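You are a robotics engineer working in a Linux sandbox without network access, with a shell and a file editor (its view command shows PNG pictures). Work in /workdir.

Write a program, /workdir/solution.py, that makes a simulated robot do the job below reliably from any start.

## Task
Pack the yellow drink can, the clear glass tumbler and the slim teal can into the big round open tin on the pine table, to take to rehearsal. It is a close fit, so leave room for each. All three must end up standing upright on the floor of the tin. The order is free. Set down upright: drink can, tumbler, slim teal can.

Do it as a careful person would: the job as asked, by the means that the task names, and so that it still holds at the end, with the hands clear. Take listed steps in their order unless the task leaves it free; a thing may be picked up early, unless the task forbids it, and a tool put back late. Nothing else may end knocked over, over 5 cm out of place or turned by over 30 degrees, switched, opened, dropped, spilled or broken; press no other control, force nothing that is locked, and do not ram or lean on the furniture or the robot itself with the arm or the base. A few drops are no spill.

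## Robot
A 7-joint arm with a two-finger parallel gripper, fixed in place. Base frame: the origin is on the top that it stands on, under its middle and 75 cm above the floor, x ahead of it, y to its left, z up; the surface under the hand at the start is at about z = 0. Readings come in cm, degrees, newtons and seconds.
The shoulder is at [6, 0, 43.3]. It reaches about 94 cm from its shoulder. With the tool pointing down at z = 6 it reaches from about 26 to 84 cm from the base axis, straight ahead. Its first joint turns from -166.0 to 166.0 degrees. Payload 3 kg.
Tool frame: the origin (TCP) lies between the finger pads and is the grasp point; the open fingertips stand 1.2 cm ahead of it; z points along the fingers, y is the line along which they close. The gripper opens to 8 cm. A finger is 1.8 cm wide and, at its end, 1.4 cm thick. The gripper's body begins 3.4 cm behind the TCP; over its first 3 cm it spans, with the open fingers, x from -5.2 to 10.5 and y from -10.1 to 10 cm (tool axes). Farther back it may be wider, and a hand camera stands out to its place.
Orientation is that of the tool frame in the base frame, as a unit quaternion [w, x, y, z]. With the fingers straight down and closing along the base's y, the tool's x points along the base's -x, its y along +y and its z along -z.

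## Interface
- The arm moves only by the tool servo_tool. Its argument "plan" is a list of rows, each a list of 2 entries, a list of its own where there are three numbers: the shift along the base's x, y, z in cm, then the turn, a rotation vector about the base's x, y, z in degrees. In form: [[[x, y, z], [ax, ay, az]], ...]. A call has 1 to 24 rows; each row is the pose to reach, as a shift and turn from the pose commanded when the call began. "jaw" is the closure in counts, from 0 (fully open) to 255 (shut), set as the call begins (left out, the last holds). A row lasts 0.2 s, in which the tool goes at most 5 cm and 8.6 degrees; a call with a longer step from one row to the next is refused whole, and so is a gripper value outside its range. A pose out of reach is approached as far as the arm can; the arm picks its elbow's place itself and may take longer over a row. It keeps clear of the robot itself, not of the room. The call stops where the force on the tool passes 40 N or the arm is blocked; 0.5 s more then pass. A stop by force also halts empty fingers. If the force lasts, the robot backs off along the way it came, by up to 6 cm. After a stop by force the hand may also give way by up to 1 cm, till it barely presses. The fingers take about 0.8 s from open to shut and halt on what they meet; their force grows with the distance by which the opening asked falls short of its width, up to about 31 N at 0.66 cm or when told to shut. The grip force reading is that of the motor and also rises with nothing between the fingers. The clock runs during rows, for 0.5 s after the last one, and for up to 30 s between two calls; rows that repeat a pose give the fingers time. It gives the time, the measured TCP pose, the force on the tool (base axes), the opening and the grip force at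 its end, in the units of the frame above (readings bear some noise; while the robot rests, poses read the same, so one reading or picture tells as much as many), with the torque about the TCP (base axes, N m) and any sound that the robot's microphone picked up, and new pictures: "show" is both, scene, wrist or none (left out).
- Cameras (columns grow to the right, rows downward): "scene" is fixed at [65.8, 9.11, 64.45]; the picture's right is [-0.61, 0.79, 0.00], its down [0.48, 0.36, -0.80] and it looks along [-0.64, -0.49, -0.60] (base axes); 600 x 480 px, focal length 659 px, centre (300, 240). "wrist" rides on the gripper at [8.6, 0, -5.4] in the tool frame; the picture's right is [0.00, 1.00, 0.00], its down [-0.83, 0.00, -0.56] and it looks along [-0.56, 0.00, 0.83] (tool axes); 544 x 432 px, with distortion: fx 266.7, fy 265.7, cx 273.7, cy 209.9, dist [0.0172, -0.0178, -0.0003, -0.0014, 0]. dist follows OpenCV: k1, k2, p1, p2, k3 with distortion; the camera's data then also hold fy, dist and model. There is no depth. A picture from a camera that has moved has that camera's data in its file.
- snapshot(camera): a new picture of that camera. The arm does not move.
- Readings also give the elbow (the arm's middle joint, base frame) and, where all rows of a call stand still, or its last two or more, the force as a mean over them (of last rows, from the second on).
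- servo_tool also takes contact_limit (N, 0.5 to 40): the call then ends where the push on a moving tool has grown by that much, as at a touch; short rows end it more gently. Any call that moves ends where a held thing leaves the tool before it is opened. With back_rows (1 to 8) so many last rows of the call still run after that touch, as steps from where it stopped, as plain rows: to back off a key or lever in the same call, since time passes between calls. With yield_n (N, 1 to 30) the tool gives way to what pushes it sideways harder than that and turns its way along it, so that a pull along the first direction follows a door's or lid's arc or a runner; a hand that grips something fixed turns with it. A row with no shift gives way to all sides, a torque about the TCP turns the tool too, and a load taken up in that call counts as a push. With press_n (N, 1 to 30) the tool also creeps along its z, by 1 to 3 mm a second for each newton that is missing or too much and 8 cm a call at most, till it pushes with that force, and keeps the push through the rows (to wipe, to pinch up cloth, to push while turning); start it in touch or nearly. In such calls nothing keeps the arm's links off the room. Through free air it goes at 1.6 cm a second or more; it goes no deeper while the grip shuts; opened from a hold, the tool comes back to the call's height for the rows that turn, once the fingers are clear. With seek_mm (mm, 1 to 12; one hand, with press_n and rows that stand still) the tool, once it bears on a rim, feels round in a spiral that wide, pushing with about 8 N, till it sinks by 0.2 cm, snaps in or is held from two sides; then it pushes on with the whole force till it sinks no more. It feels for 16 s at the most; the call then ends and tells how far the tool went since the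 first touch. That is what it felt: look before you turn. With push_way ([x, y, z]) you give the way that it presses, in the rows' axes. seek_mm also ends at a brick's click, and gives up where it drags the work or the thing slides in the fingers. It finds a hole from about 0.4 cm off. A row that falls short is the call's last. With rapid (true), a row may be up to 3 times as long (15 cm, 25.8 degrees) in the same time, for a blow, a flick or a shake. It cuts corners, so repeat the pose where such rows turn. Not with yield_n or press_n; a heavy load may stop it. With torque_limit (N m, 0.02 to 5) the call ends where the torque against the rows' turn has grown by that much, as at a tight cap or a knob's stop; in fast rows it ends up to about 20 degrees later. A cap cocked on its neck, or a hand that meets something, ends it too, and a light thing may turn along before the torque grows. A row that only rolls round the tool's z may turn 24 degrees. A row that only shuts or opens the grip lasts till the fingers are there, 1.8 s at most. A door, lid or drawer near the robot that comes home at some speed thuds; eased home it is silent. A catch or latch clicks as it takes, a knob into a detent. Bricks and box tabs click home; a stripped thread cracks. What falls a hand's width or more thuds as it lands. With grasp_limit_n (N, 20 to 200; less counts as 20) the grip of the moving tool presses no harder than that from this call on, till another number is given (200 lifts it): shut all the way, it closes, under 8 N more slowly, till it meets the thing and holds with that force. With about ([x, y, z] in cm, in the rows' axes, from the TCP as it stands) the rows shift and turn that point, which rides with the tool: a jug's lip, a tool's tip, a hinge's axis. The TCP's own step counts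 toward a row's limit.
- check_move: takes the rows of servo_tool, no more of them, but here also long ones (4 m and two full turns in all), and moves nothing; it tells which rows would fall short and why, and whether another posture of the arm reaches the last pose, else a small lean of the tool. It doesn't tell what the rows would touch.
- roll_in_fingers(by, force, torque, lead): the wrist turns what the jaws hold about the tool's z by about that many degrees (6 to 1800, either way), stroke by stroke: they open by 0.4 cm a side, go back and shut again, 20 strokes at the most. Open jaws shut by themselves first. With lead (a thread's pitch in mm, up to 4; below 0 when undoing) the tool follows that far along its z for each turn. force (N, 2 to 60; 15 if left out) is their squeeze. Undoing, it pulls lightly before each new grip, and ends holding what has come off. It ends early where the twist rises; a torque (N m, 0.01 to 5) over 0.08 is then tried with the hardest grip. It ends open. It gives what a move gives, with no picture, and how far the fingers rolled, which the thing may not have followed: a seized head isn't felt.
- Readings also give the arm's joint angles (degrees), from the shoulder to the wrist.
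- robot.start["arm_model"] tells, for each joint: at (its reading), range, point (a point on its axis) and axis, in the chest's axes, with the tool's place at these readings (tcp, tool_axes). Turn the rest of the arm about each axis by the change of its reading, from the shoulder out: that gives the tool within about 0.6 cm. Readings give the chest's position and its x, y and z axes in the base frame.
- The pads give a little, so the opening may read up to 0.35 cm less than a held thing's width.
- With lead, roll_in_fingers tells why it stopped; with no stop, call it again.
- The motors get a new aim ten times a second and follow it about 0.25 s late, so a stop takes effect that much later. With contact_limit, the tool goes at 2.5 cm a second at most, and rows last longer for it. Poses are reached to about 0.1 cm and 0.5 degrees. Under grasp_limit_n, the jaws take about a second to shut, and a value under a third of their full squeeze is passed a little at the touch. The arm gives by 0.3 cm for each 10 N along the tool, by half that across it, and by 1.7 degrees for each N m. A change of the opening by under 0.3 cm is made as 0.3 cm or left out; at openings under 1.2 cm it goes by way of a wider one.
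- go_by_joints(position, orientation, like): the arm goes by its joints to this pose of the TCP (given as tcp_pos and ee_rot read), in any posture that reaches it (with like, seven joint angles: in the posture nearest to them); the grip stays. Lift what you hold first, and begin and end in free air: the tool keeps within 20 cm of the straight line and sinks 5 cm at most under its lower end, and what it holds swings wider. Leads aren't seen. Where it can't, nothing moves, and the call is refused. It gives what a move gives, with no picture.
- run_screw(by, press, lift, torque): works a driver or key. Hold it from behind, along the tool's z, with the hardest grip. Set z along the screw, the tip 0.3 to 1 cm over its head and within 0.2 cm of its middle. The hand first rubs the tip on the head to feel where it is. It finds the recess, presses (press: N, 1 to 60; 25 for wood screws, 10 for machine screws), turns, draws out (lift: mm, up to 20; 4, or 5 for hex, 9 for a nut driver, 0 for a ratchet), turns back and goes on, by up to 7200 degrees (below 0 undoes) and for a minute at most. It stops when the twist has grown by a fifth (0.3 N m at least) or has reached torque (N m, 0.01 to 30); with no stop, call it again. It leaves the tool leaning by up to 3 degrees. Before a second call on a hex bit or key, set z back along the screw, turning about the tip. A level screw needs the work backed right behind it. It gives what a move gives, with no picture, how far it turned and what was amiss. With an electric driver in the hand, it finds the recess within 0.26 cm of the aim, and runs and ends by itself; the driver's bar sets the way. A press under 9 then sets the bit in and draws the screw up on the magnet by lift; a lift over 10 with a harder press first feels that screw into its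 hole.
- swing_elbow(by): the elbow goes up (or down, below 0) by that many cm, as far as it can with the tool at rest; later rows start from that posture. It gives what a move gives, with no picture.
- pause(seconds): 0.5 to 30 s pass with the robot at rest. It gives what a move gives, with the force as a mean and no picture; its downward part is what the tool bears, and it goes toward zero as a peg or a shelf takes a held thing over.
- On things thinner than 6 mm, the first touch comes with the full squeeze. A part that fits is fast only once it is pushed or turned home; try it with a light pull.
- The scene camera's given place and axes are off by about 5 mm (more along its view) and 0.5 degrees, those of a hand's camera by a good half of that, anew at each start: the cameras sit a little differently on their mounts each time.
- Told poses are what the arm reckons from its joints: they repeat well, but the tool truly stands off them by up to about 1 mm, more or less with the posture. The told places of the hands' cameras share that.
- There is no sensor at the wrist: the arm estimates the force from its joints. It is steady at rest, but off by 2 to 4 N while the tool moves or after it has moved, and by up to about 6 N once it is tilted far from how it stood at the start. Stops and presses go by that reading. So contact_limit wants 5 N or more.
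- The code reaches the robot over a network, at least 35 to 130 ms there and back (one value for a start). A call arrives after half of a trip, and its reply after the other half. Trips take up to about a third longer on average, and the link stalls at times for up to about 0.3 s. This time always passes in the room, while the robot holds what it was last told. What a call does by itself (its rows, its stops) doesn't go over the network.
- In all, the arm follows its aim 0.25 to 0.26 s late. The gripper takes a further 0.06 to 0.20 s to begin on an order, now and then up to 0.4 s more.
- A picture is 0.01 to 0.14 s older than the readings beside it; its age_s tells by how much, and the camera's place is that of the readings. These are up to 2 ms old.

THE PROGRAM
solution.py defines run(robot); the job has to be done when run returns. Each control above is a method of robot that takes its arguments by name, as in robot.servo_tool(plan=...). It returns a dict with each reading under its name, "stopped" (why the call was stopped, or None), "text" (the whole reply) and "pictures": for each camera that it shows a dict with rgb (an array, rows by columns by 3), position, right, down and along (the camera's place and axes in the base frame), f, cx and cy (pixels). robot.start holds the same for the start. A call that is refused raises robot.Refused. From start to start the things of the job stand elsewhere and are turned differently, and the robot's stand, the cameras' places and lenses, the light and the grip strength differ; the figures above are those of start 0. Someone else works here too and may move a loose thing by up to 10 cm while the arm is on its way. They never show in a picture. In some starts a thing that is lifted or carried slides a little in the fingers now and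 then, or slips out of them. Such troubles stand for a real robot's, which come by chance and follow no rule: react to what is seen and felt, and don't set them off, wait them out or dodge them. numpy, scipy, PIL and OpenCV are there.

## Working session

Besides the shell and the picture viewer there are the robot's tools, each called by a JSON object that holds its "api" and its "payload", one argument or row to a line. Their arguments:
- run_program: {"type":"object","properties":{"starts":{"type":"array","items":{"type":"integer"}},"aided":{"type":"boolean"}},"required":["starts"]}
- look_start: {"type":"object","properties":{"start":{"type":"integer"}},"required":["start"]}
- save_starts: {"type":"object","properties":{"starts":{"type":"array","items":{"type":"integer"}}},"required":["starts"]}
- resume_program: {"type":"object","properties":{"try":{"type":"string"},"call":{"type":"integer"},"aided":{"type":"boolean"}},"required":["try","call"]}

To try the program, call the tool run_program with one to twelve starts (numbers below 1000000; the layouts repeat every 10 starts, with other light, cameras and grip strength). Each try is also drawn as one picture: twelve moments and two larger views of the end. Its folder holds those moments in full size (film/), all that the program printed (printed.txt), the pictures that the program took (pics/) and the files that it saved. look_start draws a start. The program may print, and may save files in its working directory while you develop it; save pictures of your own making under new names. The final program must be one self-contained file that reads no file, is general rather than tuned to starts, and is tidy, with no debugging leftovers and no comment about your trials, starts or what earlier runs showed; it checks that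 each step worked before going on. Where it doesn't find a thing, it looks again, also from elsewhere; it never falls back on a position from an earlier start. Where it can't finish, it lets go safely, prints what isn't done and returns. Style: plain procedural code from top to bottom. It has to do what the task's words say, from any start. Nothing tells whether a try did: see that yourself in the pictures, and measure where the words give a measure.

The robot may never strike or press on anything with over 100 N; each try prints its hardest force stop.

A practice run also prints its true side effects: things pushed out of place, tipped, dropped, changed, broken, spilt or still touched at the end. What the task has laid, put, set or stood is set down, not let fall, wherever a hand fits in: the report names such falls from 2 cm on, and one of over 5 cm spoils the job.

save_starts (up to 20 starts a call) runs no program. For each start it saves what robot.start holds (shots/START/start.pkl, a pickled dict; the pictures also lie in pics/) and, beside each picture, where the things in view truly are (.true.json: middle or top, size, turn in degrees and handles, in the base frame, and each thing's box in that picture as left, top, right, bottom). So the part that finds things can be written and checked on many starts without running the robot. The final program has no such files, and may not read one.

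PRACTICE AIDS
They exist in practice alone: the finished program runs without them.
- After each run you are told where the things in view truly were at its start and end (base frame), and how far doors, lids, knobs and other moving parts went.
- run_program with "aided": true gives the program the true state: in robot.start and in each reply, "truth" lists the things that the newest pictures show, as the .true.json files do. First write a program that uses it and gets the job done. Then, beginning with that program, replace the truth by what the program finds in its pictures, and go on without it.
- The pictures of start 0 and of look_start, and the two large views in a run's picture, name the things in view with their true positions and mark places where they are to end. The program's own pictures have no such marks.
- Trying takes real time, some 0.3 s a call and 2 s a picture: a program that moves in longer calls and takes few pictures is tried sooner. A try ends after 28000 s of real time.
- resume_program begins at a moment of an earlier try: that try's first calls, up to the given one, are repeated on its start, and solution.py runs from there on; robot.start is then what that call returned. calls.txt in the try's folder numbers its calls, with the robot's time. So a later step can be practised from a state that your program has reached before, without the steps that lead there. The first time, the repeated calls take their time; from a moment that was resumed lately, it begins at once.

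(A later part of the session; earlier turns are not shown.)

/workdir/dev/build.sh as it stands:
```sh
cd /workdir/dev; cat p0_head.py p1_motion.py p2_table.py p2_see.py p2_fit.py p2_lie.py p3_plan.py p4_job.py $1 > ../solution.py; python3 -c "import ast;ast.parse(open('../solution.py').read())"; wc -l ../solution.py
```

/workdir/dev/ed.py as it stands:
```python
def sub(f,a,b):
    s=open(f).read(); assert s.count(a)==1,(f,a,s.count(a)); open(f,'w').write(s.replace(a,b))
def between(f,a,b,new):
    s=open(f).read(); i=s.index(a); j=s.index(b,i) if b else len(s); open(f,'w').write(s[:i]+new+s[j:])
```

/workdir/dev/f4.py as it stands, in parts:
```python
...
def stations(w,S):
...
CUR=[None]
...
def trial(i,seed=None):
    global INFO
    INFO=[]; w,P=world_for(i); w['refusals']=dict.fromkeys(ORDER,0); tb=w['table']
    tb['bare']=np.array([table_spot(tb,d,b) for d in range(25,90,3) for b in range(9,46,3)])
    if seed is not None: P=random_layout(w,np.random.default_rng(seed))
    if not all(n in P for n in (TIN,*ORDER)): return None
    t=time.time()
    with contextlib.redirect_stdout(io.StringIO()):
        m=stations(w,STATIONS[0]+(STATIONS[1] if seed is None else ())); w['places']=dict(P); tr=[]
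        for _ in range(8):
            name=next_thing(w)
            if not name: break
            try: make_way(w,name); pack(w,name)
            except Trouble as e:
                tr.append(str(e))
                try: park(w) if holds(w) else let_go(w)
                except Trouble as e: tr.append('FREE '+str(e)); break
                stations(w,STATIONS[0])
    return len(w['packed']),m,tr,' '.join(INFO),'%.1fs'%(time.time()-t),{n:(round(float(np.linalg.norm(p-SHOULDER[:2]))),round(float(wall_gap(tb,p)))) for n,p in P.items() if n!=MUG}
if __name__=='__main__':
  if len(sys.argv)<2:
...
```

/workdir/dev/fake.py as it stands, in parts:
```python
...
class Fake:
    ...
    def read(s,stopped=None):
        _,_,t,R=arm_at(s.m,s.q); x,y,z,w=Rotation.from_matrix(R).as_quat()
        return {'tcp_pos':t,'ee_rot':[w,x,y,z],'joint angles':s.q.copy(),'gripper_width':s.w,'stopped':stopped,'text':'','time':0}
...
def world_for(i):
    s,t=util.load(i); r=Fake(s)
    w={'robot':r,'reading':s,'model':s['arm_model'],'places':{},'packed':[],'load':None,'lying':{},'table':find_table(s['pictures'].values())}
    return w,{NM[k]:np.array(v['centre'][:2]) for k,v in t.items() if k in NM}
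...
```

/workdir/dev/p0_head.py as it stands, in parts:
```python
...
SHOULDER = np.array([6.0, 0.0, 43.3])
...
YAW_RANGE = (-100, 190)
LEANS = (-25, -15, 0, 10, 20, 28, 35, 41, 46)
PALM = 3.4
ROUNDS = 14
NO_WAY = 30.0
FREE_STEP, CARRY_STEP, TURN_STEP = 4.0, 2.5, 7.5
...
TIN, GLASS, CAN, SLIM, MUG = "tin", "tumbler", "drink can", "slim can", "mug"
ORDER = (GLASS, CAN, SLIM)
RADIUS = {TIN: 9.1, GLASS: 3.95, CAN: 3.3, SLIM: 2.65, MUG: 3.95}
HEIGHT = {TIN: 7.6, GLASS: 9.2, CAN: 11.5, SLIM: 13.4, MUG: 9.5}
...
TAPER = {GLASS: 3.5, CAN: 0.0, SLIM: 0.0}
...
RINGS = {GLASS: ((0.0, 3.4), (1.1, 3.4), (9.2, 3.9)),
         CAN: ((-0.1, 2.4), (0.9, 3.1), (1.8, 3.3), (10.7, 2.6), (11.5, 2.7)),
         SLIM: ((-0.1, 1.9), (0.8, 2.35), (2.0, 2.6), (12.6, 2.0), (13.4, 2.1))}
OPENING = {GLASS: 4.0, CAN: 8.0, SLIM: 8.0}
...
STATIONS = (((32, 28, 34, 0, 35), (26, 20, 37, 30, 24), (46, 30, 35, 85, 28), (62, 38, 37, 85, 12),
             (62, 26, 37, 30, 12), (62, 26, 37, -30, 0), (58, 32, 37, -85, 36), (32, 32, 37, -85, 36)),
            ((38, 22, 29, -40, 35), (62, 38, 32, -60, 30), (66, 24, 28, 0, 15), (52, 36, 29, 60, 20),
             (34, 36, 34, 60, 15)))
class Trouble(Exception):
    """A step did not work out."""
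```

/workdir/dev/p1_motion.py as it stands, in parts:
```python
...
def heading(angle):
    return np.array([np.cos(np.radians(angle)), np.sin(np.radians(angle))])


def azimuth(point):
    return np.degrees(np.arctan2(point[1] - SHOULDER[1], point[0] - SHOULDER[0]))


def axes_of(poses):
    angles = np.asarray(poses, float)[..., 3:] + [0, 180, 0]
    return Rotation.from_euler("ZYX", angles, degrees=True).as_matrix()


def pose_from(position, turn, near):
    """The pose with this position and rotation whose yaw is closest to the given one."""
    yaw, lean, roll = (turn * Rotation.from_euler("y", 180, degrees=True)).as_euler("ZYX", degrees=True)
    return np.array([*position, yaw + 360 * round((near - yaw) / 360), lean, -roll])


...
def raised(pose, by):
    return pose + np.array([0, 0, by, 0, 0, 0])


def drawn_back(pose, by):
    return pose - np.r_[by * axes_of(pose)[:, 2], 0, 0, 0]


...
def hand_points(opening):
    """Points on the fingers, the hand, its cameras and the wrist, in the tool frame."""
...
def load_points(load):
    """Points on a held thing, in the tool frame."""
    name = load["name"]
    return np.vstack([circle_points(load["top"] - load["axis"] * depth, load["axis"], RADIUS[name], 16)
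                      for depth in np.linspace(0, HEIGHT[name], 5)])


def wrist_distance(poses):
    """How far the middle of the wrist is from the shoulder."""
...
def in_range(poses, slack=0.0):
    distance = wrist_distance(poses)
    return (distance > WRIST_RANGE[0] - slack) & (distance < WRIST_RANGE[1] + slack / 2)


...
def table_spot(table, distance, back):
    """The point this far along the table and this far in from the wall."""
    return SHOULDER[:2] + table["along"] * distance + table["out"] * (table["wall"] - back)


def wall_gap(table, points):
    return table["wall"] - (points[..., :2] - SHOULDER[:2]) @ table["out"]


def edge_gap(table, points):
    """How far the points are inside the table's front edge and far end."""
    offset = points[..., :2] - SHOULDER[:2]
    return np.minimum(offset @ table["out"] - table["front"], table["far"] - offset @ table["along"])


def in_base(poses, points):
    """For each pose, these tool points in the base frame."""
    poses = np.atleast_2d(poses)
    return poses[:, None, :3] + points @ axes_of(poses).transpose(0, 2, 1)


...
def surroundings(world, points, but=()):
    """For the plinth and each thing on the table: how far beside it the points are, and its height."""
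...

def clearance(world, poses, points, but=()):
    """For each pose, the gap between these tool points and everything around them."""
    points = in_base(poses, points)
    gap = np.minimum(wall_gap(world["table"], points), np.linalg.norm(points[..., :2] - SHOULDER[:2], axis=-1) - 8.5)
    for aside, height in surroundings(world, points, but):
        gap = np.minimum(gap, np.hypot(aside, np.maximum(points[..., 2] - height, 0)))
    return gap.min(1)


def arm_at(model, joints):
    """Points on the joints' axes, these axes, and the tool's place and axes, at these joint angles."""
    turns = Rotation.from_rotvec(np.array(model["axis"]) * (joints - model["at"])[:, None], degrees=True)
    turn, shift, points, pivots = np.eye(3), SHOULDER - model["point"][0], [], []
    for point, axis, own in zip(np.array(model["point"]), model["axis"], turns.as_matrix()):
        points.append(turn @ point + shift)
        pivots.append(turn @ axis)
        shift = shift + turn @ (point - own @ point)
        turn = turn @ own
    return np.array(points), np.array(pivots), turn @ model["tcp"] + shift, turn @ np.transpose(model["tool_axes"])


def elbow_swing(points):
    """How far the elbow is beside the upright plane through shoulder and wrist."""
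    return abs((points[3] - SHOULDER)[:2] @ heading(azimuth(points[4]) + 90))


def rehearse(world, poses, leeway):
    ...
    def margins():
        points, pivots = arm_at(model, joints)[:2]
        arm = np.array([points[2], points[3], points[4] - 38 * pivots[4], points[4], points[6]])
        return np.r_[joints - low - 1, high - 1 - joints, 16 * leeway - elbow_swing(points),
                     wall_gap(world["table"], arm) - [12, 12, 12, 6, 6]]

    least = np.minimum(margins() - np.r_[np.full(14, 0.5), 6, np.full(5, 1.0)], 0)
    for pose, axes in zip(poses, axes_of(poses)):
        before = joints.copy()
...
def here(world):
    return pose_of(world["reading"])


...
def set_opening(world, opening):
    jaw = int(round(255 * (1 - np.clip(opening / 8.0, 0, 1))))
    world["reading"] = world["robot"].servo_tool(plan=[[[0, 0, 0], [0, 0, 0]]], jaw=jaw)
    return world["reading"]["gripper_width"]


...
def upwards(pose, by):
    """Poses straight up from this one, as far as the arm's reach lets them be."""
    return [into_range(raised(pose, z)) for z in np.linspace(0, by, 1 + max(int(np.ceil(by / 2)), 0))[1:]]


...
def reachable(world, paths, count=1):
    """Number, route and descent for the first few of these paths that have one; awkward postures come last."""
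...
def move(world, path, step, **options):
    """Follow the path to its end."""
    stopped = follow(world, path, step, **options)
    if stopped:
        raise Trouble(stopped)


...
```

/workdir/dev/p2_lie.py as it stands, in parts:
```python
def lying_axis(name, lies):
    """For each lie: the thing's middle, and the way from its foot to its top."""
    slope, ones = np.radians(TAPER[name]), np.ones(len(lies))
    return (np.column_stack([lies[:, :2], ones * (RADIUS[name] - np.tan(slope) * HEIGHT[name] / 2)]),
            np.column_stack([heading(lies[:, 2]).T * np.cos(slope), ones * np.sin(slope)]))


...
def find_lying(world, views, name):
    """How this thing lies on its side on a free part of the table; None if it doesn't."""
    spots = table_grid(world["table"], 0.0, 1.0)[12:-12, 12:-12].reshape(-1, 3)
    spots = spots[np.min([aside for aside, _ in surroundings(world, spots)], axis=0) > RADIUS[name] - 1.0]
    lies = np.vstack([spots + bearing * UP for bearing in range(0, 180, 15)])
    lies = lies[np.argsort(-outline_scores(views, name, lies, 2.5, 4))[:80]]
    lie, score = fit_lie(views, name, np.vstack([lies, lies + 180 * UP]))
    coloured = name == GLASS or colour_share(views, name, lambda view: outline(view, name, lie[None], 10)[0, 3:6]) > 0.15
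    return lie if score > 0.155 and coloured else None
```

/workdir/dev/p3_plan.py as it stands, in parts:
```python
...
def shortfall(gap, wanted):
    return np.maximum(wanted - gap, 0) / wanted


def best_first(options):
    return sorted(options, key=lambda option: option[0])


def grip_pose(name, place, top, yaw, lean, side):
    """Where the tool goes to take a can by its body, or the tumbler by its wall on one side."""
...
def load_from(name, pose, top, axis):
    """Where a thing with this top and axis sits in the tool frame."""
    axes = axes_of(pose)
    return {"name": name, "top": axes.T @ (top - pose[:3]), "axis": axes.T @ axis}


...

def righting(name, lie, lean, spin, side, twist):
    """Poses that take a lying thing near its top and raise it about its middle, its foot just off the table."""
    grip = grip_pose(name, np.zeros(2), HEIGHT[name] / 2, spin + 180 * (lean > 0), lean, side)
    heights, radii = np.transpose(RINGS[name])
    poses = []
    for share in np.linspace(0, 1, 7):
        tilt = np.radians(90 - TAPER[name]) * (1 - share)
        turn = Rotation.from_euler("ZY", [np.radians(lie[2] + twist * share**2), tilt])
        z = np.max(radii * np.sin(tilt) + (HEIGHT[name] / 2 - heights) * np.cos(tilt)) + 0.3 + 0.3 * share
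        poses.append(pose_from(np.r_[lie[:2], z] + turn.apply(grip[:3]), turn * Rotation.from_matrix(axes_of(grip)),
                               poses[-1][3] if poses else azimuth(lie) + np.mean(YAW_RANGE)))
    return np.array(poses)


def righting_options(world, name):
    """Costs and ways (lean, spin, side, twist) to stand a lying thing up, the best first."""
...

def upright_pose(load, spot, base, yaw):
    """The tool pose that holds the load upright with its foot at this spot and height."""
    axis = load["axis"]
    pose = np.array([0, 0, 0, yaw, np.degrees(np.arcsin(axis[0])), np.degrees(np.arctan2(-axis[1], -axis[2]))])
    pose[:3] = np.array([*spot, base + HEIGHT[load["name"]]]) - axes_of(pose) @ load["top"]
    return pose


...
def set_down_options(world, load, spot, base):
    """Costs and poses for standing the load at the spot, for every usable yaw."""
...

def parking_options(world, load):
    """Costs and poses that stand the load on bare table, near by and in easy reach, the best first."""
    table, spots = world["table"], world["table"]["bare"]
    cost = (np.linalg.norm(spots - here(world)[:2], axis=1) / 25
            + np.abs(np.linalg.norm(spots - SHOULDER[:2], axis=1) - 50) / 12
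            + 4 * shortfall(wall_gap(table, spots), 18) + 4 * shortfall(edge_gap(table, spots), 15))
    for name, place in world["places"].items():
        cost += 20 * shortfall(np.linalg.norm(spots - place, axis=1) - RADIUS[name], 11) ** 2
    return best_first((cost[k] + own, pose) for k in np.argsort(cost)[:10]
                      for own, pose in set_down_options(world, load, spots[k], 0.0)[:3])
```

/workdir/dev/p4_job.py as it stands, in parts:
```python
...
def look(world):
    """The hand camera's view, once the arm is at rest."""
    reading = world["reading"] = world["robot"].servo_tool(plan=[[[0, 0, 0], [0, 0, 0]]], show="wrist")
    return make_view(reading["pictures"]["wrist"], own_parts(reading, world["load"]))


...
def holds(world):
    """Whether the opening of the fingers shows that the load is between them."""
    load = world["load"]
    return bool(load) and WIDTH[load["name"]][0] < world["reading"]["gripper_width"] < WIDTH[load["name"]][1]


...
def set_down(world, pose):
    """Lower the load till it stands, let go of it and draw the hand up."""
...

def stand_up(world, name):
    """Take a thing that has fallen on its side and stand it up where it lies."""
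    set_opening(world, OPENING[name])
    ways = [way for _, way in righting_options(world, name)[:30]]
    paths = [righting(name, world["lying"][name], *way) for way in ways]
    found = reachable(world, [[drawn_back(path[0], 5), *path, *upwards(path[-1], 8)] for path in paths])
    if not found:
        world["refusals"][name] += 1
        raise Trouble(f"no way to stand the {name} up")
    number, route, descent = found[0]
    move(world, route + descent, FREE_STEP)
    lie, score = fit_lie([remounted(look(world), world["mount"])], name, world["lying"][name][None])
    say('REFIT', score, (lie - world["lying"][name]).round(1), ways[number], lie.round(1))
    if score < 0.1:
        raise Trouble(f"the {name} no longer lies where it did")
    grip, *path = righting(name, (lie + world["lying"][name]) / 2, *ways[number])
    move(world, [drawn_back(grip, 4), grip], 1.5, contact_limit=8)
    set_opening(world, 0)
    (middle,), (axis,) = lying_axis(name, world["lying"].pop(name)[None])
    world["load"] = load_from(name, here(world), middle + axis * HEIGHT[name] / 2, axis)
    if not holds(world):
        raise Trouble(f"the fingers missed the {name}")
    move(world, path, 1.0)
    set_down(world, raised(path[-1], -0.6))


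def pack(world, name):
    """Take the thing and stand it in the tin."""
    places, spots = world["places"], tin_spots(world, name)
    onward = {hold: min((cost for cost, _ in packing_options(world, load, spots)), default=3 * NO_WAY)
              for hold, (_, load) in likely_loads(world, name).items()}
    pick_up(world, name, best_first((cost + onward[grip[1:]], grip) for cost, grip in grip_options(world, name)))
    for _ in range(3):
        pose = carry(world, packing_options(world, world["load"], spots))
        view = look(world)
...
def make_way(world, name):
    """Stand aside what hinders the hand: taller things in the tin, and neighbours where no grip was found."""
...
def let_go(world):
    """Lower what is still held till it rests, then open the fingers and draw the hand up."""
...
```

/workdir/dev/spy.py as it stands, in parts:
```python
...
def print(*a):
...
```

```bash
cd /workdir/dev; python3 - <<'E'
from ed import *
sub('p1_motion.py','''        return np.r_[joints - low - 1, high - 1 - joints, 16 * leeway - elbow_swing(points),
                     wall_gap(world["table"], arm) - [12, 12, 12, 6, 6]]

    least = np.minimum(margins() - np.r_[np.full(14, 0.5), 6, np.full(5, 1.0)], 0)
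''','''        wrist = points[4] + np.array([[0, 7], [0, -7], [-14, 0], [-28, 0]]) @ pivots[4:6]
        return np.r_[joints - low - 1, high - 1 - joints, 16 * leeway - elbow_swing(points),
                     wall_gap(world["table"], arm) - [12, 12, 12, 6, 6],
                     min(wrist[:, 2].min(), things_gap(world, wrist).min()) - 6.5]

    least = np.minimum(margins() - np.r_[np.full(14, 0.5), 6, np.full(6, 1.0)], 0)
''')
between('p1_motion.py','def clearance(','def arm_at','''def things_gap(world, points, but=()):
    """How far each point is from the plinth and the things on the table."""
    return np.min([np.hypot(aside, np.maximum(points[..., 2] - height, 0))
                   for aside, height in surroundings(world, points, but)], axis=0)


def clearance(world, poses, points, but=()):
    """For each pose, the gap between these tool points and everything around them."""
    points = in_base(poses, points)
    gap = np.minimum(wall_gap(world["table"], points), np.linalg.norm(points[..., :2] - SHOULDER[:2], axis=-1) - 8.5)
    return np.minimum(gap, things_gap(world, points, but)).min(1)


''')
sub('p2_lie.py','spots[np.min([aside for aside, _ in surroundings(world, spots)], axis=0) > RADIUS[name] - 1.0]','spots[things_gap(world, spots) > RADIUS[name] - 1.0]')
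E
cat > g1.py <<'E'
"""random lies near the tin in the ten layouts"""
import sys
A=sys.argv[1:]; exec(open('f4.py').read().split("if __name__")[0])
LAY={}
for i in range(60): LAY.setdefault(i%10,{}).update(world_for(i)[1])
def say(*a): pass
def fit_lie(v,n,l): return l[0],1
def remounted(v,m): return v
def case(seed):
    global INFO
    INFO=[]; rng=np.random.default_rng(seed); i=seed%60
    w,_=world_for(i); w['refusals']=dict.fromkeys(ORDER,0); w['mount']=0; tb=w['table']; P=dict(LAY[i%10])
    tb['bare']=np.array([table_spot(tb,d,b) for d in range(25,90,3) for b in range(9,46,3)])
    with contextlib.redirect_stdout(io.StringIO()): stations(w,STATIONS[0])
    name=ORDER[rng.choice([0,1,1,2,2,2])]; src=P[name]; a=rng.uniform(0,360)
    for k,o in enumerate(ORDER[:ORDER.index(name)]): P[o]=P[TIN]+4.2*heading(a+130*k)
    del P[name]; w['places']=P; d=src-P[TIN]; D=np.linalg.norm(d)
    while True:
        lie=np.r_[P[TIN]+d/D*rng.uniform(12,max(D,20))+rng.normal(0,6,2),rng.uniform(0,360)]
        (m,),(ax,)=lying_axis(name,lie[None]); pts=np.array([m+ax*h+np.r_[heading(lie[2]+90)*s*RADIUS[name],0] for h in np.linspace(-.5,.5,9)*HEIGHT[name] for s in (-1,0,1)])
        g=things_gap(w,pts).min()
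        if g>0.01 and np.linalg.norm(lie[:2]-P[TIN])>10 and wall_gap(tb,pts).min()>0 and edge_gap(tb,m)>2: break
    w['lying']={name:lie}; CUR[0]=name
    return w,name,lie,g
if __name__=='__main__':
  for seed in range(int(A[0]),int(A[1])):
    w,name,lie,g=case(seed); t=time.time(); n=len(righting_options(w,name))
    try: stand_up(w,name); r='ok'; make_way(w,name); pack(w,name); r='packed'
    except Trouble as e: r='FAIL '+str(e)
    print(seed,name[:4],'gap %.0f r %.0f rel %.0f wall %.0f'%(g,np.linalg.norm(lie[:2]-SHOULDER[:2]),(lie[2]-azimuth(lie)+180)%360-180,wall_gap(w['table'],lie)),'n',n,r,INFO[:1],'%.0fs'%(time.time()-t),flush=True)
E
export OMP_NUM_THREADS=1; (timeout 560 python3 g1.py 0 40 > /tmp/o0 & timeout 560 python3 g1.py 40 80 > /tmp/o1; wait); cat /tmp/o0 /tmp/o1 | sort -k4,4n
```

```text
0 slim gap 0 r 47 rel 44 wall 17 n 8 packed ['h16.7'] 4s
19 slim gap 0 r 41 rel -39 wall 29 n 0 FAIL no way to stand the slim can up [] 1s
30 tumb gap 0 r 38 rel 23 wall 25 n 0 FAIL no way to stand the tumbler up [] 1s
42 tumb gap 0 r 35 rel -21 wall 19 n 0 FAIL no way to stand the tumbler up [] 1s
54 drin gap 0 r 69 rel 129 wall 21 n 0 FAIL no way to stand the drink can up [] 0s
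58 slim gap 0 r 52 rel -53 wall 17 n 0 FAIL no way to stand the slim can up [] 0s
69 tumb gap 0 r 46 rel 0 wall 24 n 23 packed ['h26.5'] 9s
73 slim gap 0 r 37 rel 7 wall 23 n 0 FAIL no way to stand the slim can up [] 1s
14 tumb gap 1 r 62 rel 139 wall 47 n 0 FAIL no way to stand the tumbler up [] 1s
33 slim gap 1 r 39 rel 102 wall 25 n 19 packed ['h9.7'] 4s
63 drin gap 1 r 37 rel 35 wall 25 n 0 FAIL no way to stand the drink can up [] 1s
70 slim gap 1 r 41 rel 156 wall 21 n 0 FAIL no way to stand the slim can up [] 1s
1 drin gap 2 r 53 rel 106 wall 35 n 55 packed ['h1.7'] 4s
25 slim gap 2 r 39 rel 28 wall 35 n 18 packed ['h1.7'] 7s
41 slim gap 2 r 58 rel 103 wall 11 n 0 FAIL no way to stand the slim can up [] 1s
43 slim gap 2 r 37 rel 69 wall 18 n 0 FAIL no way to stand the slim can up [] 1s
47 tumb gap 2 r 43 rel 59 wall 40 n 5 packed ['h11.8'] 8s
56 drin gap 2 r 45 rel 39 wall 35 n 62 FAIL no way to stand the drink can up [] 15s
78 slim gap 2 r 51 rel 168 wall 26 n 0 FAIL no way to stand the slim can up [] 1s
9 drin gap 2 r 20 rel -116 wall 28 n 0 FAIL no way to stand the drink can up [] 0s
17 slim gap 3 r 57 rel -49 wall 35 n 0 FAIL no way to stand the slim can up [] 0s
50 slim gap 3 r 44 rel 164 wall 24 n 0 FAIL no way to stand the slim can up [] 1s
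51 drin gap 3 r 61 rel 47 wall 18 n 10 packed ['h1.9'] 7s
59 slim gap 3 r 50 rel 124 wall 24 n 3 packed ['h1.3'] 1s
74 drin gap 3 r 61 rel 141 wall 35 n 38 packed ['h0.9'] 2s
28 slim gap 4 r 54 rel 86 wall 21 n 9 packed ['h1.7'] 2s
29 slim gap 4 r 48 rel 65 wall 30 n 24 packed ['h1.7'] 5s
34 tumb gap 4 r 74 rel -120 wall 32 n 0 FAIL no way to stand the tumbler up [] 0s
37 tumb gap 4 r 61 rel 114 wall 37 n 64 packed ['h0.8'] 6s
4 slim gap 4 r 77 rel 108 wall 10 n 0 FAIL no way to stand the slim can up [] 0s
46 slim gap 4 r 68 rel 9 wall 5 n 0 FAIL no way to stand the slim can up [] 0s
6 drin gap 4 r 45 rel 70 wall 37 n 67 FAIL no way to set the drink can down ['h1.5'] 13s
60 drin gap 4 r 26 rel 159 wall 41 n 0 FAIL no way to stand the drink can up [] 0s
7 slim gap 4 r 64 rel -83 wall 25 n 0 FAIL no way to stand the slim can up [] 0s
11 tumb gap 5 r 53 rel -78 wall 40 n 0 FAIL no way to stand the tumbler up [] 0s
23 tumb gap 5 r 30 rel -91 wall 34 n 0 FAIL no way to stand the tumbler up [] 0s
53 slim gap 5 r 37 rel -145 wall 23 n 21 packed ['h0.9'] 5s
64 slim gap 5 r 80 rel -7 wall 23 n 0 FAIL no way to stand the slim can up [] 0s
21 drin gap 6 r 68 rel -40 wall 20 n 0 FAIL no way to stand the drink can up [] 0s
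24 drin gap 6 r 63 rel 157 wall 36 n 28 packed ['h0.9'] 1s
27 tumb gap 6 r 55 rel -132 wall 44 n 0 FAIL no way to stand the tumbler up [] 1s
3 slim gap 6 r 39 rel 120 wall 31 n 25 packed ['h1.7'] 4s
48 tumb gap 6 r 50 rel 33 wall 30 n 0 FAIL no way to stand the tumbler up [] 0s
62 drin gap 6 r 43 rel -64 wall 32 n 25 packed ['h1.1'] 7s
57 tumb gap 7 r 65 rel 7 wall 37 n 0 FAIL no way to stand the tumbler up [] 0s
32 slim gap 8 r 67 rel -31 wall 10 n 0 FAIL no way to stand the slim can up [] 0s
40 slim gap 8 r 61 rel 37 wall 21 n 9 packed ['h1.7'] 7s
77 tumb gap 8 r 53 rel 81 wall 45 n 75 packed ['h1.4'] 11s
79 tumb gap 8 r 33 rel 93 wall 39 n 76 packed ['h1.3'] 8s
18 slim gap 9 r 54 rel 160 wall 31 n 27 packed ['h1.7'] 2s
36 drin gap 9 r 44 rel 128 wall 40 n 83 packed ['h1.3'] 3s
61 drin gap 9 r 59 rel -48 wall 35 n 54 packed ['h0.9'] 3s
8 slim gap 9 r 61 rel 141 wall 18 n 2 packed ['h1.7'] 1s
20 slim gap 10 r 54 rel 96 wall 19 n 11 FAIL no way to stand the slim can up [] 6s
22 slim gap 10 r 58 rel -35 wall 24 n 11 packed ['h1.3'] 3s
26 slim gap 10 r 73 rel 168 wall 14 n 0 FAIL no way to stand the slim can up [] 0s
55 slim gap 10 r 55 rel -109 wall 15 n 0 FAIL no way to stand the slim can up [] 0s
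10 slim gap 11 r 54 rel 115 wall 20 n 15 packed ['h1.7'] 3s
13 slim gap 11 r 49 rel -63 wall 36 n 20 packed ['h1.3'] 5s
15 slim gap 11 r 53 rel 14 wall 33 n 24 packed ['h1.3'] 3s
16 slim gap 11 r 73 rel -25 wall 18 n 0 FAIL no way to stand the slim can up [] 0s
35 tumb gap 11 r 76 rel -53 wall 49 n 0 FAIL no way to stand the tumbler up [] 0s
65 drin gap 11 r 51 rel 174 wall 34 n 69 packed ['h1.3'] 4s
67 slim gap 11 r 70 rel 112 wall 31 n 14 packed ['h0.9'] 1s
12 slim gap 12 r 69 rel 54 wall 18 n 2 FAIL no way to stand the slim can up [] 1s
44 slim gap 12 r 83 rel -86 wall 18 n 0 FAIL no way to stand the slim can up [] 0s
49 tumb gap 12 r 30 rel -66 wall 45 n 41 packed ['h1.1'] 16s
31 slim gap 13 r 72 rel -23 wall 23 n 0 FAIL no way to stand the slim can up [] 0s
38 drin gap 13 r 58 rel -37 wall 39 n 54 packed ['h1.3'] 4s
39 slim gap 13 r 54 rel -66 wall 33 n 23 packed ['h0.9'] 3s
52 slim gap 16 r 69 rel -41 wall 20 n 0 FAIL no way to stand the slim can up [] 0s
68 drin gap 17 r 62 rel -165 wall 43 n 61 packed ['h1.3'] 4s
66 slim gap 18 r 78 rel -103 wall 11 n 0 FAIL no way to stand the slim can up [] 0s
71 slim gap 18 r 77 rel -17 wall 19 n 0 FAIL no way to stand the slim can up [] 0s
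72 slim gap 21 r 77 rel -44 wall 14 n 0 FAIL no way to stand the slim can up [] 0s
76 slim gap 23 r 83 rel 79 wall 15 n 0 FAIL no way to stand the slim can up [] 0s
2 slim gap 27 r 72 rel -142 wall 37 n 9 packed ['h1.7'] 2s
5 slim gap 31 r 69 rel 98 wall 32 n 17 packed ['h1.7'] 3s
75 slim gap 31 r 74 rel -128 wall 30 n 11 packed ['h1.3'] 1s
45 slim gap 35 r 78 rel -116 wall 25 n 2 packed ['h1.7'] 3s
```

```bash
cd /workdir/dev; cat > g2.py <<'E'
import sys
B=sys.argv[1:]; exec(open('g1.py').read().split("if __name__=='__main__':\n  for seed")[0].replace("A=sys.argv[1:];",""))
fails=[int(l.split()[0]) for f in ('/tmp/o0','/tmp/o1') for l in open(f) if 'FAIL' in l]
for seed in fails[int(B[0])::2]:
    w,name,lie,g=case(seed); hand=hand_points(OPENING[name])
    sides, leans = ((1, -1), (-30, -35, -41)) if name == GLASS else ((0,), (-35, -45, -55, -65, 65, 75))
    def ok(p,hand,back):
        sw=np.array([drawn_back(p,back),p])
        return in_range(sw).all() and min(clearance(w,sw,hand,but=[name]).min(), in_base(sw,hand)[...,2].min()+.3)>0.4
    n1=sum(ok(righting(name,lie,l,s,d,0)[0],hand,5) for l in leans for s in (0,-18,18,-36,36) for d in sides)
    (m,),(ax,)=lying_axis(name,lie[None]); n2=0; h8=hand_points(8)
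    for flip in (0,180):
      for off in (-3.5,0,3.5):
        for l in (-30,-15,0,15,30):
          for s in (0,-18,18,-36,36):
            R=Rotation.from_euler('ZXY',[lie[2]+flip,s,l+180],degrees=True)
            back=max(0,(RADIUS[name]+2.3*abs(np.sin(np.radians(l))))/np.cos(np.radians(l))-3.1)
            if back>1.0: continue
            p=drawn_back(pose_from(m+ax*off,R,azimuth(lie)+45),back)
            n2+=ok(p,h8,5)
    print(seed,name[:4],'gap %.0f r %.0f rel %.0f wall %.0f'%(g,np.linalg.norm(lie[:2]-SHOULDER[:2]),(lie[2]-azimuth(lie)+180)%360-180,wall_gap(w['table'],lie)),'top',n1,'body',n2,flush=True)
E
export OMP_NUM_THREADS=1; (python3 g2.py 0 > /tmp/p0 & python3 g2.py 1 > /tmp/p1; wait); cat /tmp/p0 /tmp/p1 | sort -k4,4n
```

```text
Traceback (most recent call last):
Traceback (most recent call last):
  File "/workdir/dev/g2.py", line 2, in <module>
    B=sys.argv[1:]; exec(open('g1.py').read().split("if __name__=='__main__':\n  for seed")[0].replace("A=sys.argv[1:];",""))
                    ~~~~^^^^^^^^^^^^^^^^^^^^^^^^^^^^^^^^^^^^^^^^^^^^^^^^^^^^^^^^^^^^^^^^^^^^^^^^^^^^^^^^^^^^^^^^^^^^^^^^^^^^^
  File "/workdir/dev/g2.py", line 2, in <module>
    B=sys.argv[1:]; exec(open('g1.py').read().split("if __name__=='__main__':\n  for seed")[0].replace("A=sys.argv[1:];",""))
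                    ~~~~^^^^^^^^^^^^^^^^^^^^^^^^^^^^^^^^^^^^^^^^^^^^^^^^^^^^^^^^^^^^^^^^^^^^^^^^^^^^^^^^^^^^^^^^^^^^^^^^^^^^^
  File "<string>", line 3
    exec(open('f4.py').read().split("if __name__")[0])
IndentationError: unexpected indent
  File "<string>", line 3
    exec(open('f4.py').read().split("if __name__")[0])
IndentationError: unexpected indent
```

```bash
cd /workdir/dev; sed -i 's/.replace("A=sys.argv\[1:\];","")//' g2.py; export OMP_NUM_THREADS=1; (python3 g2.py 0 > /tmp/p0 & python3 g2.py 1 > /tmp/p1; wait); cat /tmp/p0 /tmp/p1 | sort -k4,4n
```

```text
19 slim gap 0 r 41 rel -39 wall 29 top 0 body 0
30 tumb gap 0 r 38 rel 23 wall 25 top 0 body 4
42 tumb gap 0 r 35 rel -21 wall 19 top 0 body 4
54 drin gap 0 r 69 rel 129 wall 21 top 0 body 0
58 slim gap 0 r 52 rel -53 wall 17 top 0 body 0
73 slim gap 0 r 37 rel 7 wall 23 top 0 body 8
14 tumb gap 1 r 62 rel 139 wall 47 top 20 body 6
63 drin gap 1 r 37 rel 35 wall 25 top 0 body 8
70 slim gap 1 r 41 rel 156 wall 21 top 0 body 0
41 slim gap 2 r 58 rel 103 wall 11 top 0 body 2
43 slim gap 2 r 37 rel 69 wall 18 top 0 body 0
56 drin gap 2 r 45 rel 39 wall 35 top 18 body 34
78 slim gap 2 r 51 rel 168 wall 26 top 0 body 8
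9 drin gap 2 r 20 rel -116 wall 28 top 0 body 0
17 slim gap 3 r 57 rel -49 wall 35 top 0 body 0
50 slim gap 3 r 44 rel 164 wall 24 top 0 body 4
34 tumb gap 4 r 74 rel -120 wall 32 top 0 body 0
4 slim gap 4 r 77 rel 108 wall 10 top 0 body 0
46 slim gap 4 r 68 rel 9 wall 5 top 0 body 0
6 drin gap 4 r 45 rel 70 wall 37 top 18 body 39
60 drin gap 4 r 26 rel 159 wall 41 top 0 body 27
7 slim gap 4 r 64 rel -83 wall 25 top 0 body 0
11 tumb gap 5 r 53 rel -78 wall 40 top 0 body 17
23 tumb gap 5 r 30 rel -91 wall 34 top 5 body 2
64 slim gap 5 r 80 rel -7 wall 23 top 0 body 4
21 drin gap 6 r 68 rel -40 wall 20 top 0 body 46
27 tumb gap 6 r 55 rel -132 wall 44 top 0 body 20
48 tumb gap 6 r 50 rel 33 wall 30 top 0 body 9
57 tumb gap 7 r 65 rel 7 wall 37 top 0 body 16
32 slim gap 8 r 67 rel -31 wall 10 top 0 body 7
20 slim gap 10 r 54 rel 96 wall 19 top 6 body 18
26 slim gap 10 r 73 rel 168 wall 14 top 5 body 14
55 slim gap 10 r 55 rel -109 wall 15 top 0 body 16
16 slim gap 11 r 73 rel -25 wall 18 top 0 body 14
35 tumb gap 11 r 76 rel -53 wall 49 top 0 body 14
12 slim gap 12 r 69 rel 54 wall 18 top 1 body 18
44 slim gap 12 r 83 rel -86 wall 18 top 0 body 0
31 slim gap 13 r 72 rel -23 wall 23 top 0 body 16
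52 slim gap 16 r 69 rel -41 wall 20 top 0 body 18
66 slim gap 18 r 78 rel -103 wall 11 top 0 body 0
71 slim gap 18 r 77 rel -17 wall 19 top 0 body 8
72 slim gap 21 r 77 rel -44 wall 14 top 0 body 8
76 slim gap 23 r 83 rel 79 wall 15 top 0 body 0
```

```bash
cd /workdir/dev; python3 - <<'E'
from ed import *
s=open('p3_plan.py').read()
i=s.index('def righting(name'); j=s.index('def upright_pose(')
s=s[:i]+s[j:]
i=s.index('def parking_options(')
s=s[:i]+'''def free_spots(world, near):
    """Costs and spots of bare table that are near by, roomy and in easy reach, the best first."""
    table, spots = world["table"], world["table"]["bare"]
    cost = (np.linalg.norm(spots - near, axis=1) / 25 + np.abs(np.linalg.norm(spots - SHOULDER[:2], axis=1) - 50) / 12
            + 4 * shortfall(wall_gap(table, spots), 22) + 4 * shortfall(edge_gap(table, spots), 15))
    for name, place in world["places"].items():
        cost += 20 * shortfall(np.linalg.norm(spots - place, axis=1) - RADIUS[name], 13) ** 2
    return best_first(zip(cost, spots))


def parking_options(world, load):
    """Costs and poses that stand the load on the table, the best first."""
    return best_first((cost + own, pose) for cost, spot in free_spots(world, here(world)[:2])[:10]
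                      for own, pose in set_down_options(world, load, spot, 0.0)[:3])


def lying_load(name, lie, pose):
    (middle,), (axis,) = lying_axis(name, lie[None])
    return load_from(name, pose, middle + axis * HEIGHT[name] / 2, axis)


def tightness(world, name, path, hand):
    """The cost of taking a lying thing at the path's first pose and going on along it; NO_WAY if that won't fit."""
    swept = np.vstack([drawn_back(path[0], 5), path])
    if not in_range(swept).all():
        return NO_WAY
    gap = min(clearance(world, swept, hand, but=[name]).min(), in_base(swept, hand)[..., 2].min() + 0.3)
    room = clearance(world, path, load_points(lying_load(name, world["lying"][name], path[0])), but=[name])
    if gap < 0.4 or (room < np.minimum(np.maximum.accumulate(room), 0.6) - 0.3).any():
        return NO_WAY
    return 6 * shortfall(gap, 2.0) ** 2 + shortfall(72 - wrist_distance(swept).max(), 4)


def righting_path(name, lie, grip, twist):
    """Poses that raise a lying thing about its middle, with its foot just off the table; the grip is on the thing."""
    heights, radii = np.transpose(RINGS[name])
    path = []
    for share in np.linspace(0, 1, 7):
        tilt = np.radians(90 - TAPER[name]) * (1 - share)
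        turn = Rotation.from_euler("ZY", [np.radians(lie[2] + twist * share**2), tilt])
        z = np.max(radii * np.sin(tilt) + (HEIGHT[name] / 2 - heights) * np.cos(tilt)) + 0.3 + 0.3 * share
        path.append(pose_from(np.r_[lie[:2], z] + turn.apply(grip[:3]), turn * Rotation.from_matrix(axes_of(grip)),
                              path[-1][3] if path else azimuth(lie) + np.mean(YAW_RANGE)))
    return np.array(path)


def righting_options(world, name):
    """Costs and paths that take a lying thing near its top and stand it up, the best first."""
    hand, found = hand_points(OPENING[name]), []
    sides, leans = ((1, -1), (-30, -35, -41)) if name == GLASS else ((0,), (-35, -45, -55, -65, 65, 75))
    for lean, side, spin, twist in itertools.product(leans, sides, SPINS, (0, -50, 50, -100, 100)):
        grip = grip_pose(name, np.zeros(2), HEIGHT[name] / 2, spin + 180 * (lean > 0), lean, side)
        path = righting_path(name, world["lying"][name], grip, twist)
        found.append((tightness(world, name, path, hand) + abs(lean + 42) / 80 + abs(spin) / 60 + abs(twist) / 80, path))
    return best_first(option for option in found if option[0] < NO_WAY)


def dragging_options(world, name):
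    """Costs and paths that take a lying thing from above and draw it along the table to a free spot, the best first."""
    lie, hand, found = world["lying"][name], hand_points(8.0), []
    (middle,), (axis,) = lying_axis(name, lie[None])
    spots = [(cost, spot) for cost, spot in free_spots(world, lie[:2]) if 6 < np.linalg.norm(spot - lie[:2]) < 30]
    offsets = (HEIGHT[name] / 2 - 1.8) * np.array((0, -1) if name == GLASS else (0, -1, 1))
    for offset, flip, spin, lean in itertools.product(offsets, (0, 180), SPINS, (0, -12, 12, -22, 22)):
        short = (middle[2] + 2.3 * np.sin(np.radians(abs(lean)))) / np.cos(np.radians(lean)) + 0.3 - PALM
        turn = Rotation.from_euler("ZXY", [lie[2] + flip, spin, lean + 180], degrees=True)
        grip = drawn_back(pose_from(middle + offset * axis, turn, azimuth(lie) + np.mean(YAW_RANGE)), max(short, 0.2))
        if short < 0.9 and tightness(world, name, grip[None], hand) < NO_WAY:
            for cost, spot in spots[:60:3]:
                path = np.vstack([grip, raised(grip, 0.4) + np.linspace(0, np.r_[spot - lie[:2], 0, 0, 0, 0], 9)])
                found.append((tightness(world, name, path, hand) + cost + short + abs(offset) / 8, path))
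    return best_first(option for option in found if option[0] < NO_WAY)


'''
open('p3_plan.py','w').write(s)
sub('p0_head.py','PALM = 3.4\n','SPINS = (0, -20, 20, -38, 38)\nPALM = 3.4\n')
between('p4_job.py','def stand_up(','def pack(','''def take_lying(world, name, opening, options):
    """Close the fingers on a lying thing for the best of these paths, and return that path; None if there is none."""
    set_opening(world, opening)
    paths = [path for _, path in options[:40]]
    found = reachable(world, [[drawn_back(path[0], 5), *path, *upwards(path[-1], 8)] for path in paths])
    if not found:
        return None
    number, route, descent = found[0]
    move(world, route + descent, FREE_STEP)
    lie, score = fit_lie([remounted(look(world), world["mount"])], name, world["lying"][name][None])
    say('REFIT', round(score, 2), (lie - world["lying"][name]).round(1), paths[number][[0, -1]].round(0).tolist(), lie.round(1))
    if score < 0.12:
        raise Trouble(f"the {name} no longer lies where it did")
    path = paths[number] + np.r_[(lie - world["lying"][name])[:2] * 0.7, 0, 0, 0, 0]
    move(world, [drawn_back(path[0], 4), path[0]], 1.5, contact_limit=8)
    set_opening(world, 0)
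    return path


def stand_up(world, name):
    """Stand up a thing that has fallen on its side. Where there is no room for that, draw it into the open first."""
    path = take_lying(world, name, OPENING[name], righting_options(world, name))
    if path is None:
        world["refusals"][name] += 1
        path = take_lying(world, name, 8.0, dragging_options(world, name))
        if path is not None:
            move(world, path, 1.5)
        raise Trouble(f"there was no room to stand the {name} up")
    world["load"] = lying_load(name, world["lying"].pop(name), here(world))
    if not holds(world):
        raise Trouble(f"the fingers missed the {name}")
    move(world, path, 1.0)
    set_down(world, raised(path[-1], -0.6))


''')
s=open('g1.py').read()
s=s[:s.index("if __name__=='__main__':\n  for seed")]+'''_tl=take_lying
def take_lying(w,name,o,opts):
    p=_tl(w,name,o,opts); LAST[:]=[p,len(opts)]; return p
LAST=[]
if __name__=='__main__':
  for seed in range(int(A[0]),int(A[1])):
    w,name,lie,g=case(seed); t=time.time(); r=''
    for k in range(3):
      try: stand_up(w,name); r+='up '; make_way(w,name); pack(w,name); r+='packed'; break
      except Trouble as e:
        if 'no room' not in str(e) or LAST[0] is None: r+='FAIL %s (%d)'%(e,LAST[1]); break
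        w['lying'][name]=w['lying'][name]+np.r_[(LAST[0][-1]-LAST[0][0])[:2],0]; r+='drag%.0f '%np.linalg.norm((LAST[0][-1]-LAST[0][0])[:2])
        let_go(w)
        with contextlib.redirect_stdout(io.StringIO()): stations(w,STATIONS[0])
    print(seed,name[:4],'gap %.0f r %.0f rel %.0f wall %.0f'%(g,np.linalg.norm(lie[:2]-SHOULDER[:2]),(lie[2]-azimuth(lie)+180)%360-180,wall_gap(w['table'],lie)),r,'%.0fs'%(time.time()-t),flush=True)
'''
open('g1.py','w').write(s)
E
export OMP_NUM_THREADS=1; (timeout 570 python3 g1.py 0 40 > /tmp/o0 & timeout 570 python3 g1.py 40 80 > /tmp/o1; wait); cat /tmp/o0 /tmp/o1 | sort -k4,4n | grep "drag\|FAIL"; cat /tmp/o0 /tmp/o1 | grep -c packed;  cat /tmp/o0 /tmp/o1 | wc -l
```

```text
19 slim gap 0 r 41 rel -39 wall 29 drag11 up packed 7s
30 tumb gap 0 r 38 rel 23 wall 25 FAIL there was no room to stand the tumbler up (0) 0s
42 tumb gap 0 r 35 rel -21 wall 19 drag14 drag7 drag7  6s
54 drin gap 0 r 69 rel 129 wall 21 FAIL there was no room to stand the drink can up (0) 0s
58 slim gap 0 r 52 rel -53 wall 17 FAIL there was no room to stand the slim can up (0) 1s
73 slim gap 0 r 37 rel 7 wall 23 drag18 up packed 10s
14 tumb gap 1 r 62 rel 139 wall 47 FAIL there was no room to stand the tumbler up (0) 0s
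63 drin gap 1 r 37 rel 35 wall 25 drag8 drag9 up packed 12s
70 slim gap 1 r 41 rel 156 wall 21 FAIL there was no room to stand the slim can up (0) 1s
41 slim gap 2 r 58 rel 103 wall 11 drag12 up packed 3s
43 slim gap 2 r 37 rel 69 wall 18 drag9 drag24 up packed 14s
47 tumb gap 2 r 43 rel 59 wall 40 FAIL there was no room to stand the tumbler up (0) 3s
56 drin gap 2 r 45 rel 39 wall 35 drag8 up packed 37s
78 slim gap 2 r 51 rel 168 wall 26 drag8 up packed 3s
9 drin gap 2 r 20 rel -116 wall 28 FAIL there was no room to stand the drink can up (0) 0s
17 slim gap 3 r 57 rel -49 wall 35 FAIL there was no room to stand the slim can up (0) 0s
50 slim gap 3 r 44 rel 164 wall 24 drag6 up packed 3s
34 tumb gap 4 r 74 rel -120 wall 32 FAIL there was no room to stand the tumbler up (0) 0s
4 slim gap 4 r 77 rel 108 wall 10 FAIL there was no room to stand the slim can up (0) 0s
46 slim gap 4 r 68 rel 9 wall 5 FAIL there was no room to stand the slim can up (0) 0s
60 drin gap 4 r 26 rel 159 wall 41 drag18 up packed 5s
7 slim gap 4 r 64 rel -83 wall 25 FAIL there was no room to stand the slim can up (0) 0s
11 tumb gap 5 r 53 rel -78 wall 40 drag8 drag7 drag7  3s
23 tumb gap 5 r 30 rel -91 wall 34 FAIL there was no room to stand the tumbler up (0) 1s
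64 slim gap 5 r 80 rel -7 wall 23 drag7 drag11 drag21  2s
21 drin gap 6 r 68 rel -40 wall 20 drag7 up packed 5s
27 tumb gap 6 r 55 rel -132 wall 44 drag11 drag6 up packed 11s
48 tumb gap 6 r 50 rel 33 wall 30 drag7 drag7 drag7  23s
57 tumb gap 7 r 65 rel 7 wall 37 drag7 drag7 drag6  2s
32 slim gap 8 r 67 rel -31 wall 10 drag28 up packed 7s
20 slim gap 10 r 54 rel 96 wall 19 drag6 drag7 up FAIL no way to set the slim can down (29) 32s
26 slim gap 10 r 73 rel 168 wall 14 drag15 drag11 up packed 4s
55 slim gap 10 r 55 rel -109 wall 15 drag9 up packed 3s
16 slim gap 11 r 73 rel -25 wall 18 drag27 up packed 5s
35 tumb gap 11 r 76 rel -53 wall 49 drag26 up packed 7s
12 slim gap 12 r 69 rel 54 wall 18 drag21 up packed 15s
44 slim gap 12 r 83 rel -86 wall 18 FAIL there was no room to stand the slim can up (0) 0s
31 slim gap 13 r 72 rel -23 wall 23 drag14 up packed 4s
52 slim gap 16 r 69 rel -41 wall 20 drag22 up packed 3s
66 slim gap 18 r 78 rel -103 wall 11 FAIL there was no room to stand the slim can up (0) 0s
71 slim gap 18 r 77 rel -17 wall 19 drag13 up packed 2s
72 slim gap 21 r 77 rel -44 wall 14 drag30 up packed 3s
76 slim gap 23 r 83 rel 79 wall 15 FAIL there was no room to stand the slim can up (0) 0s
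58
80
```

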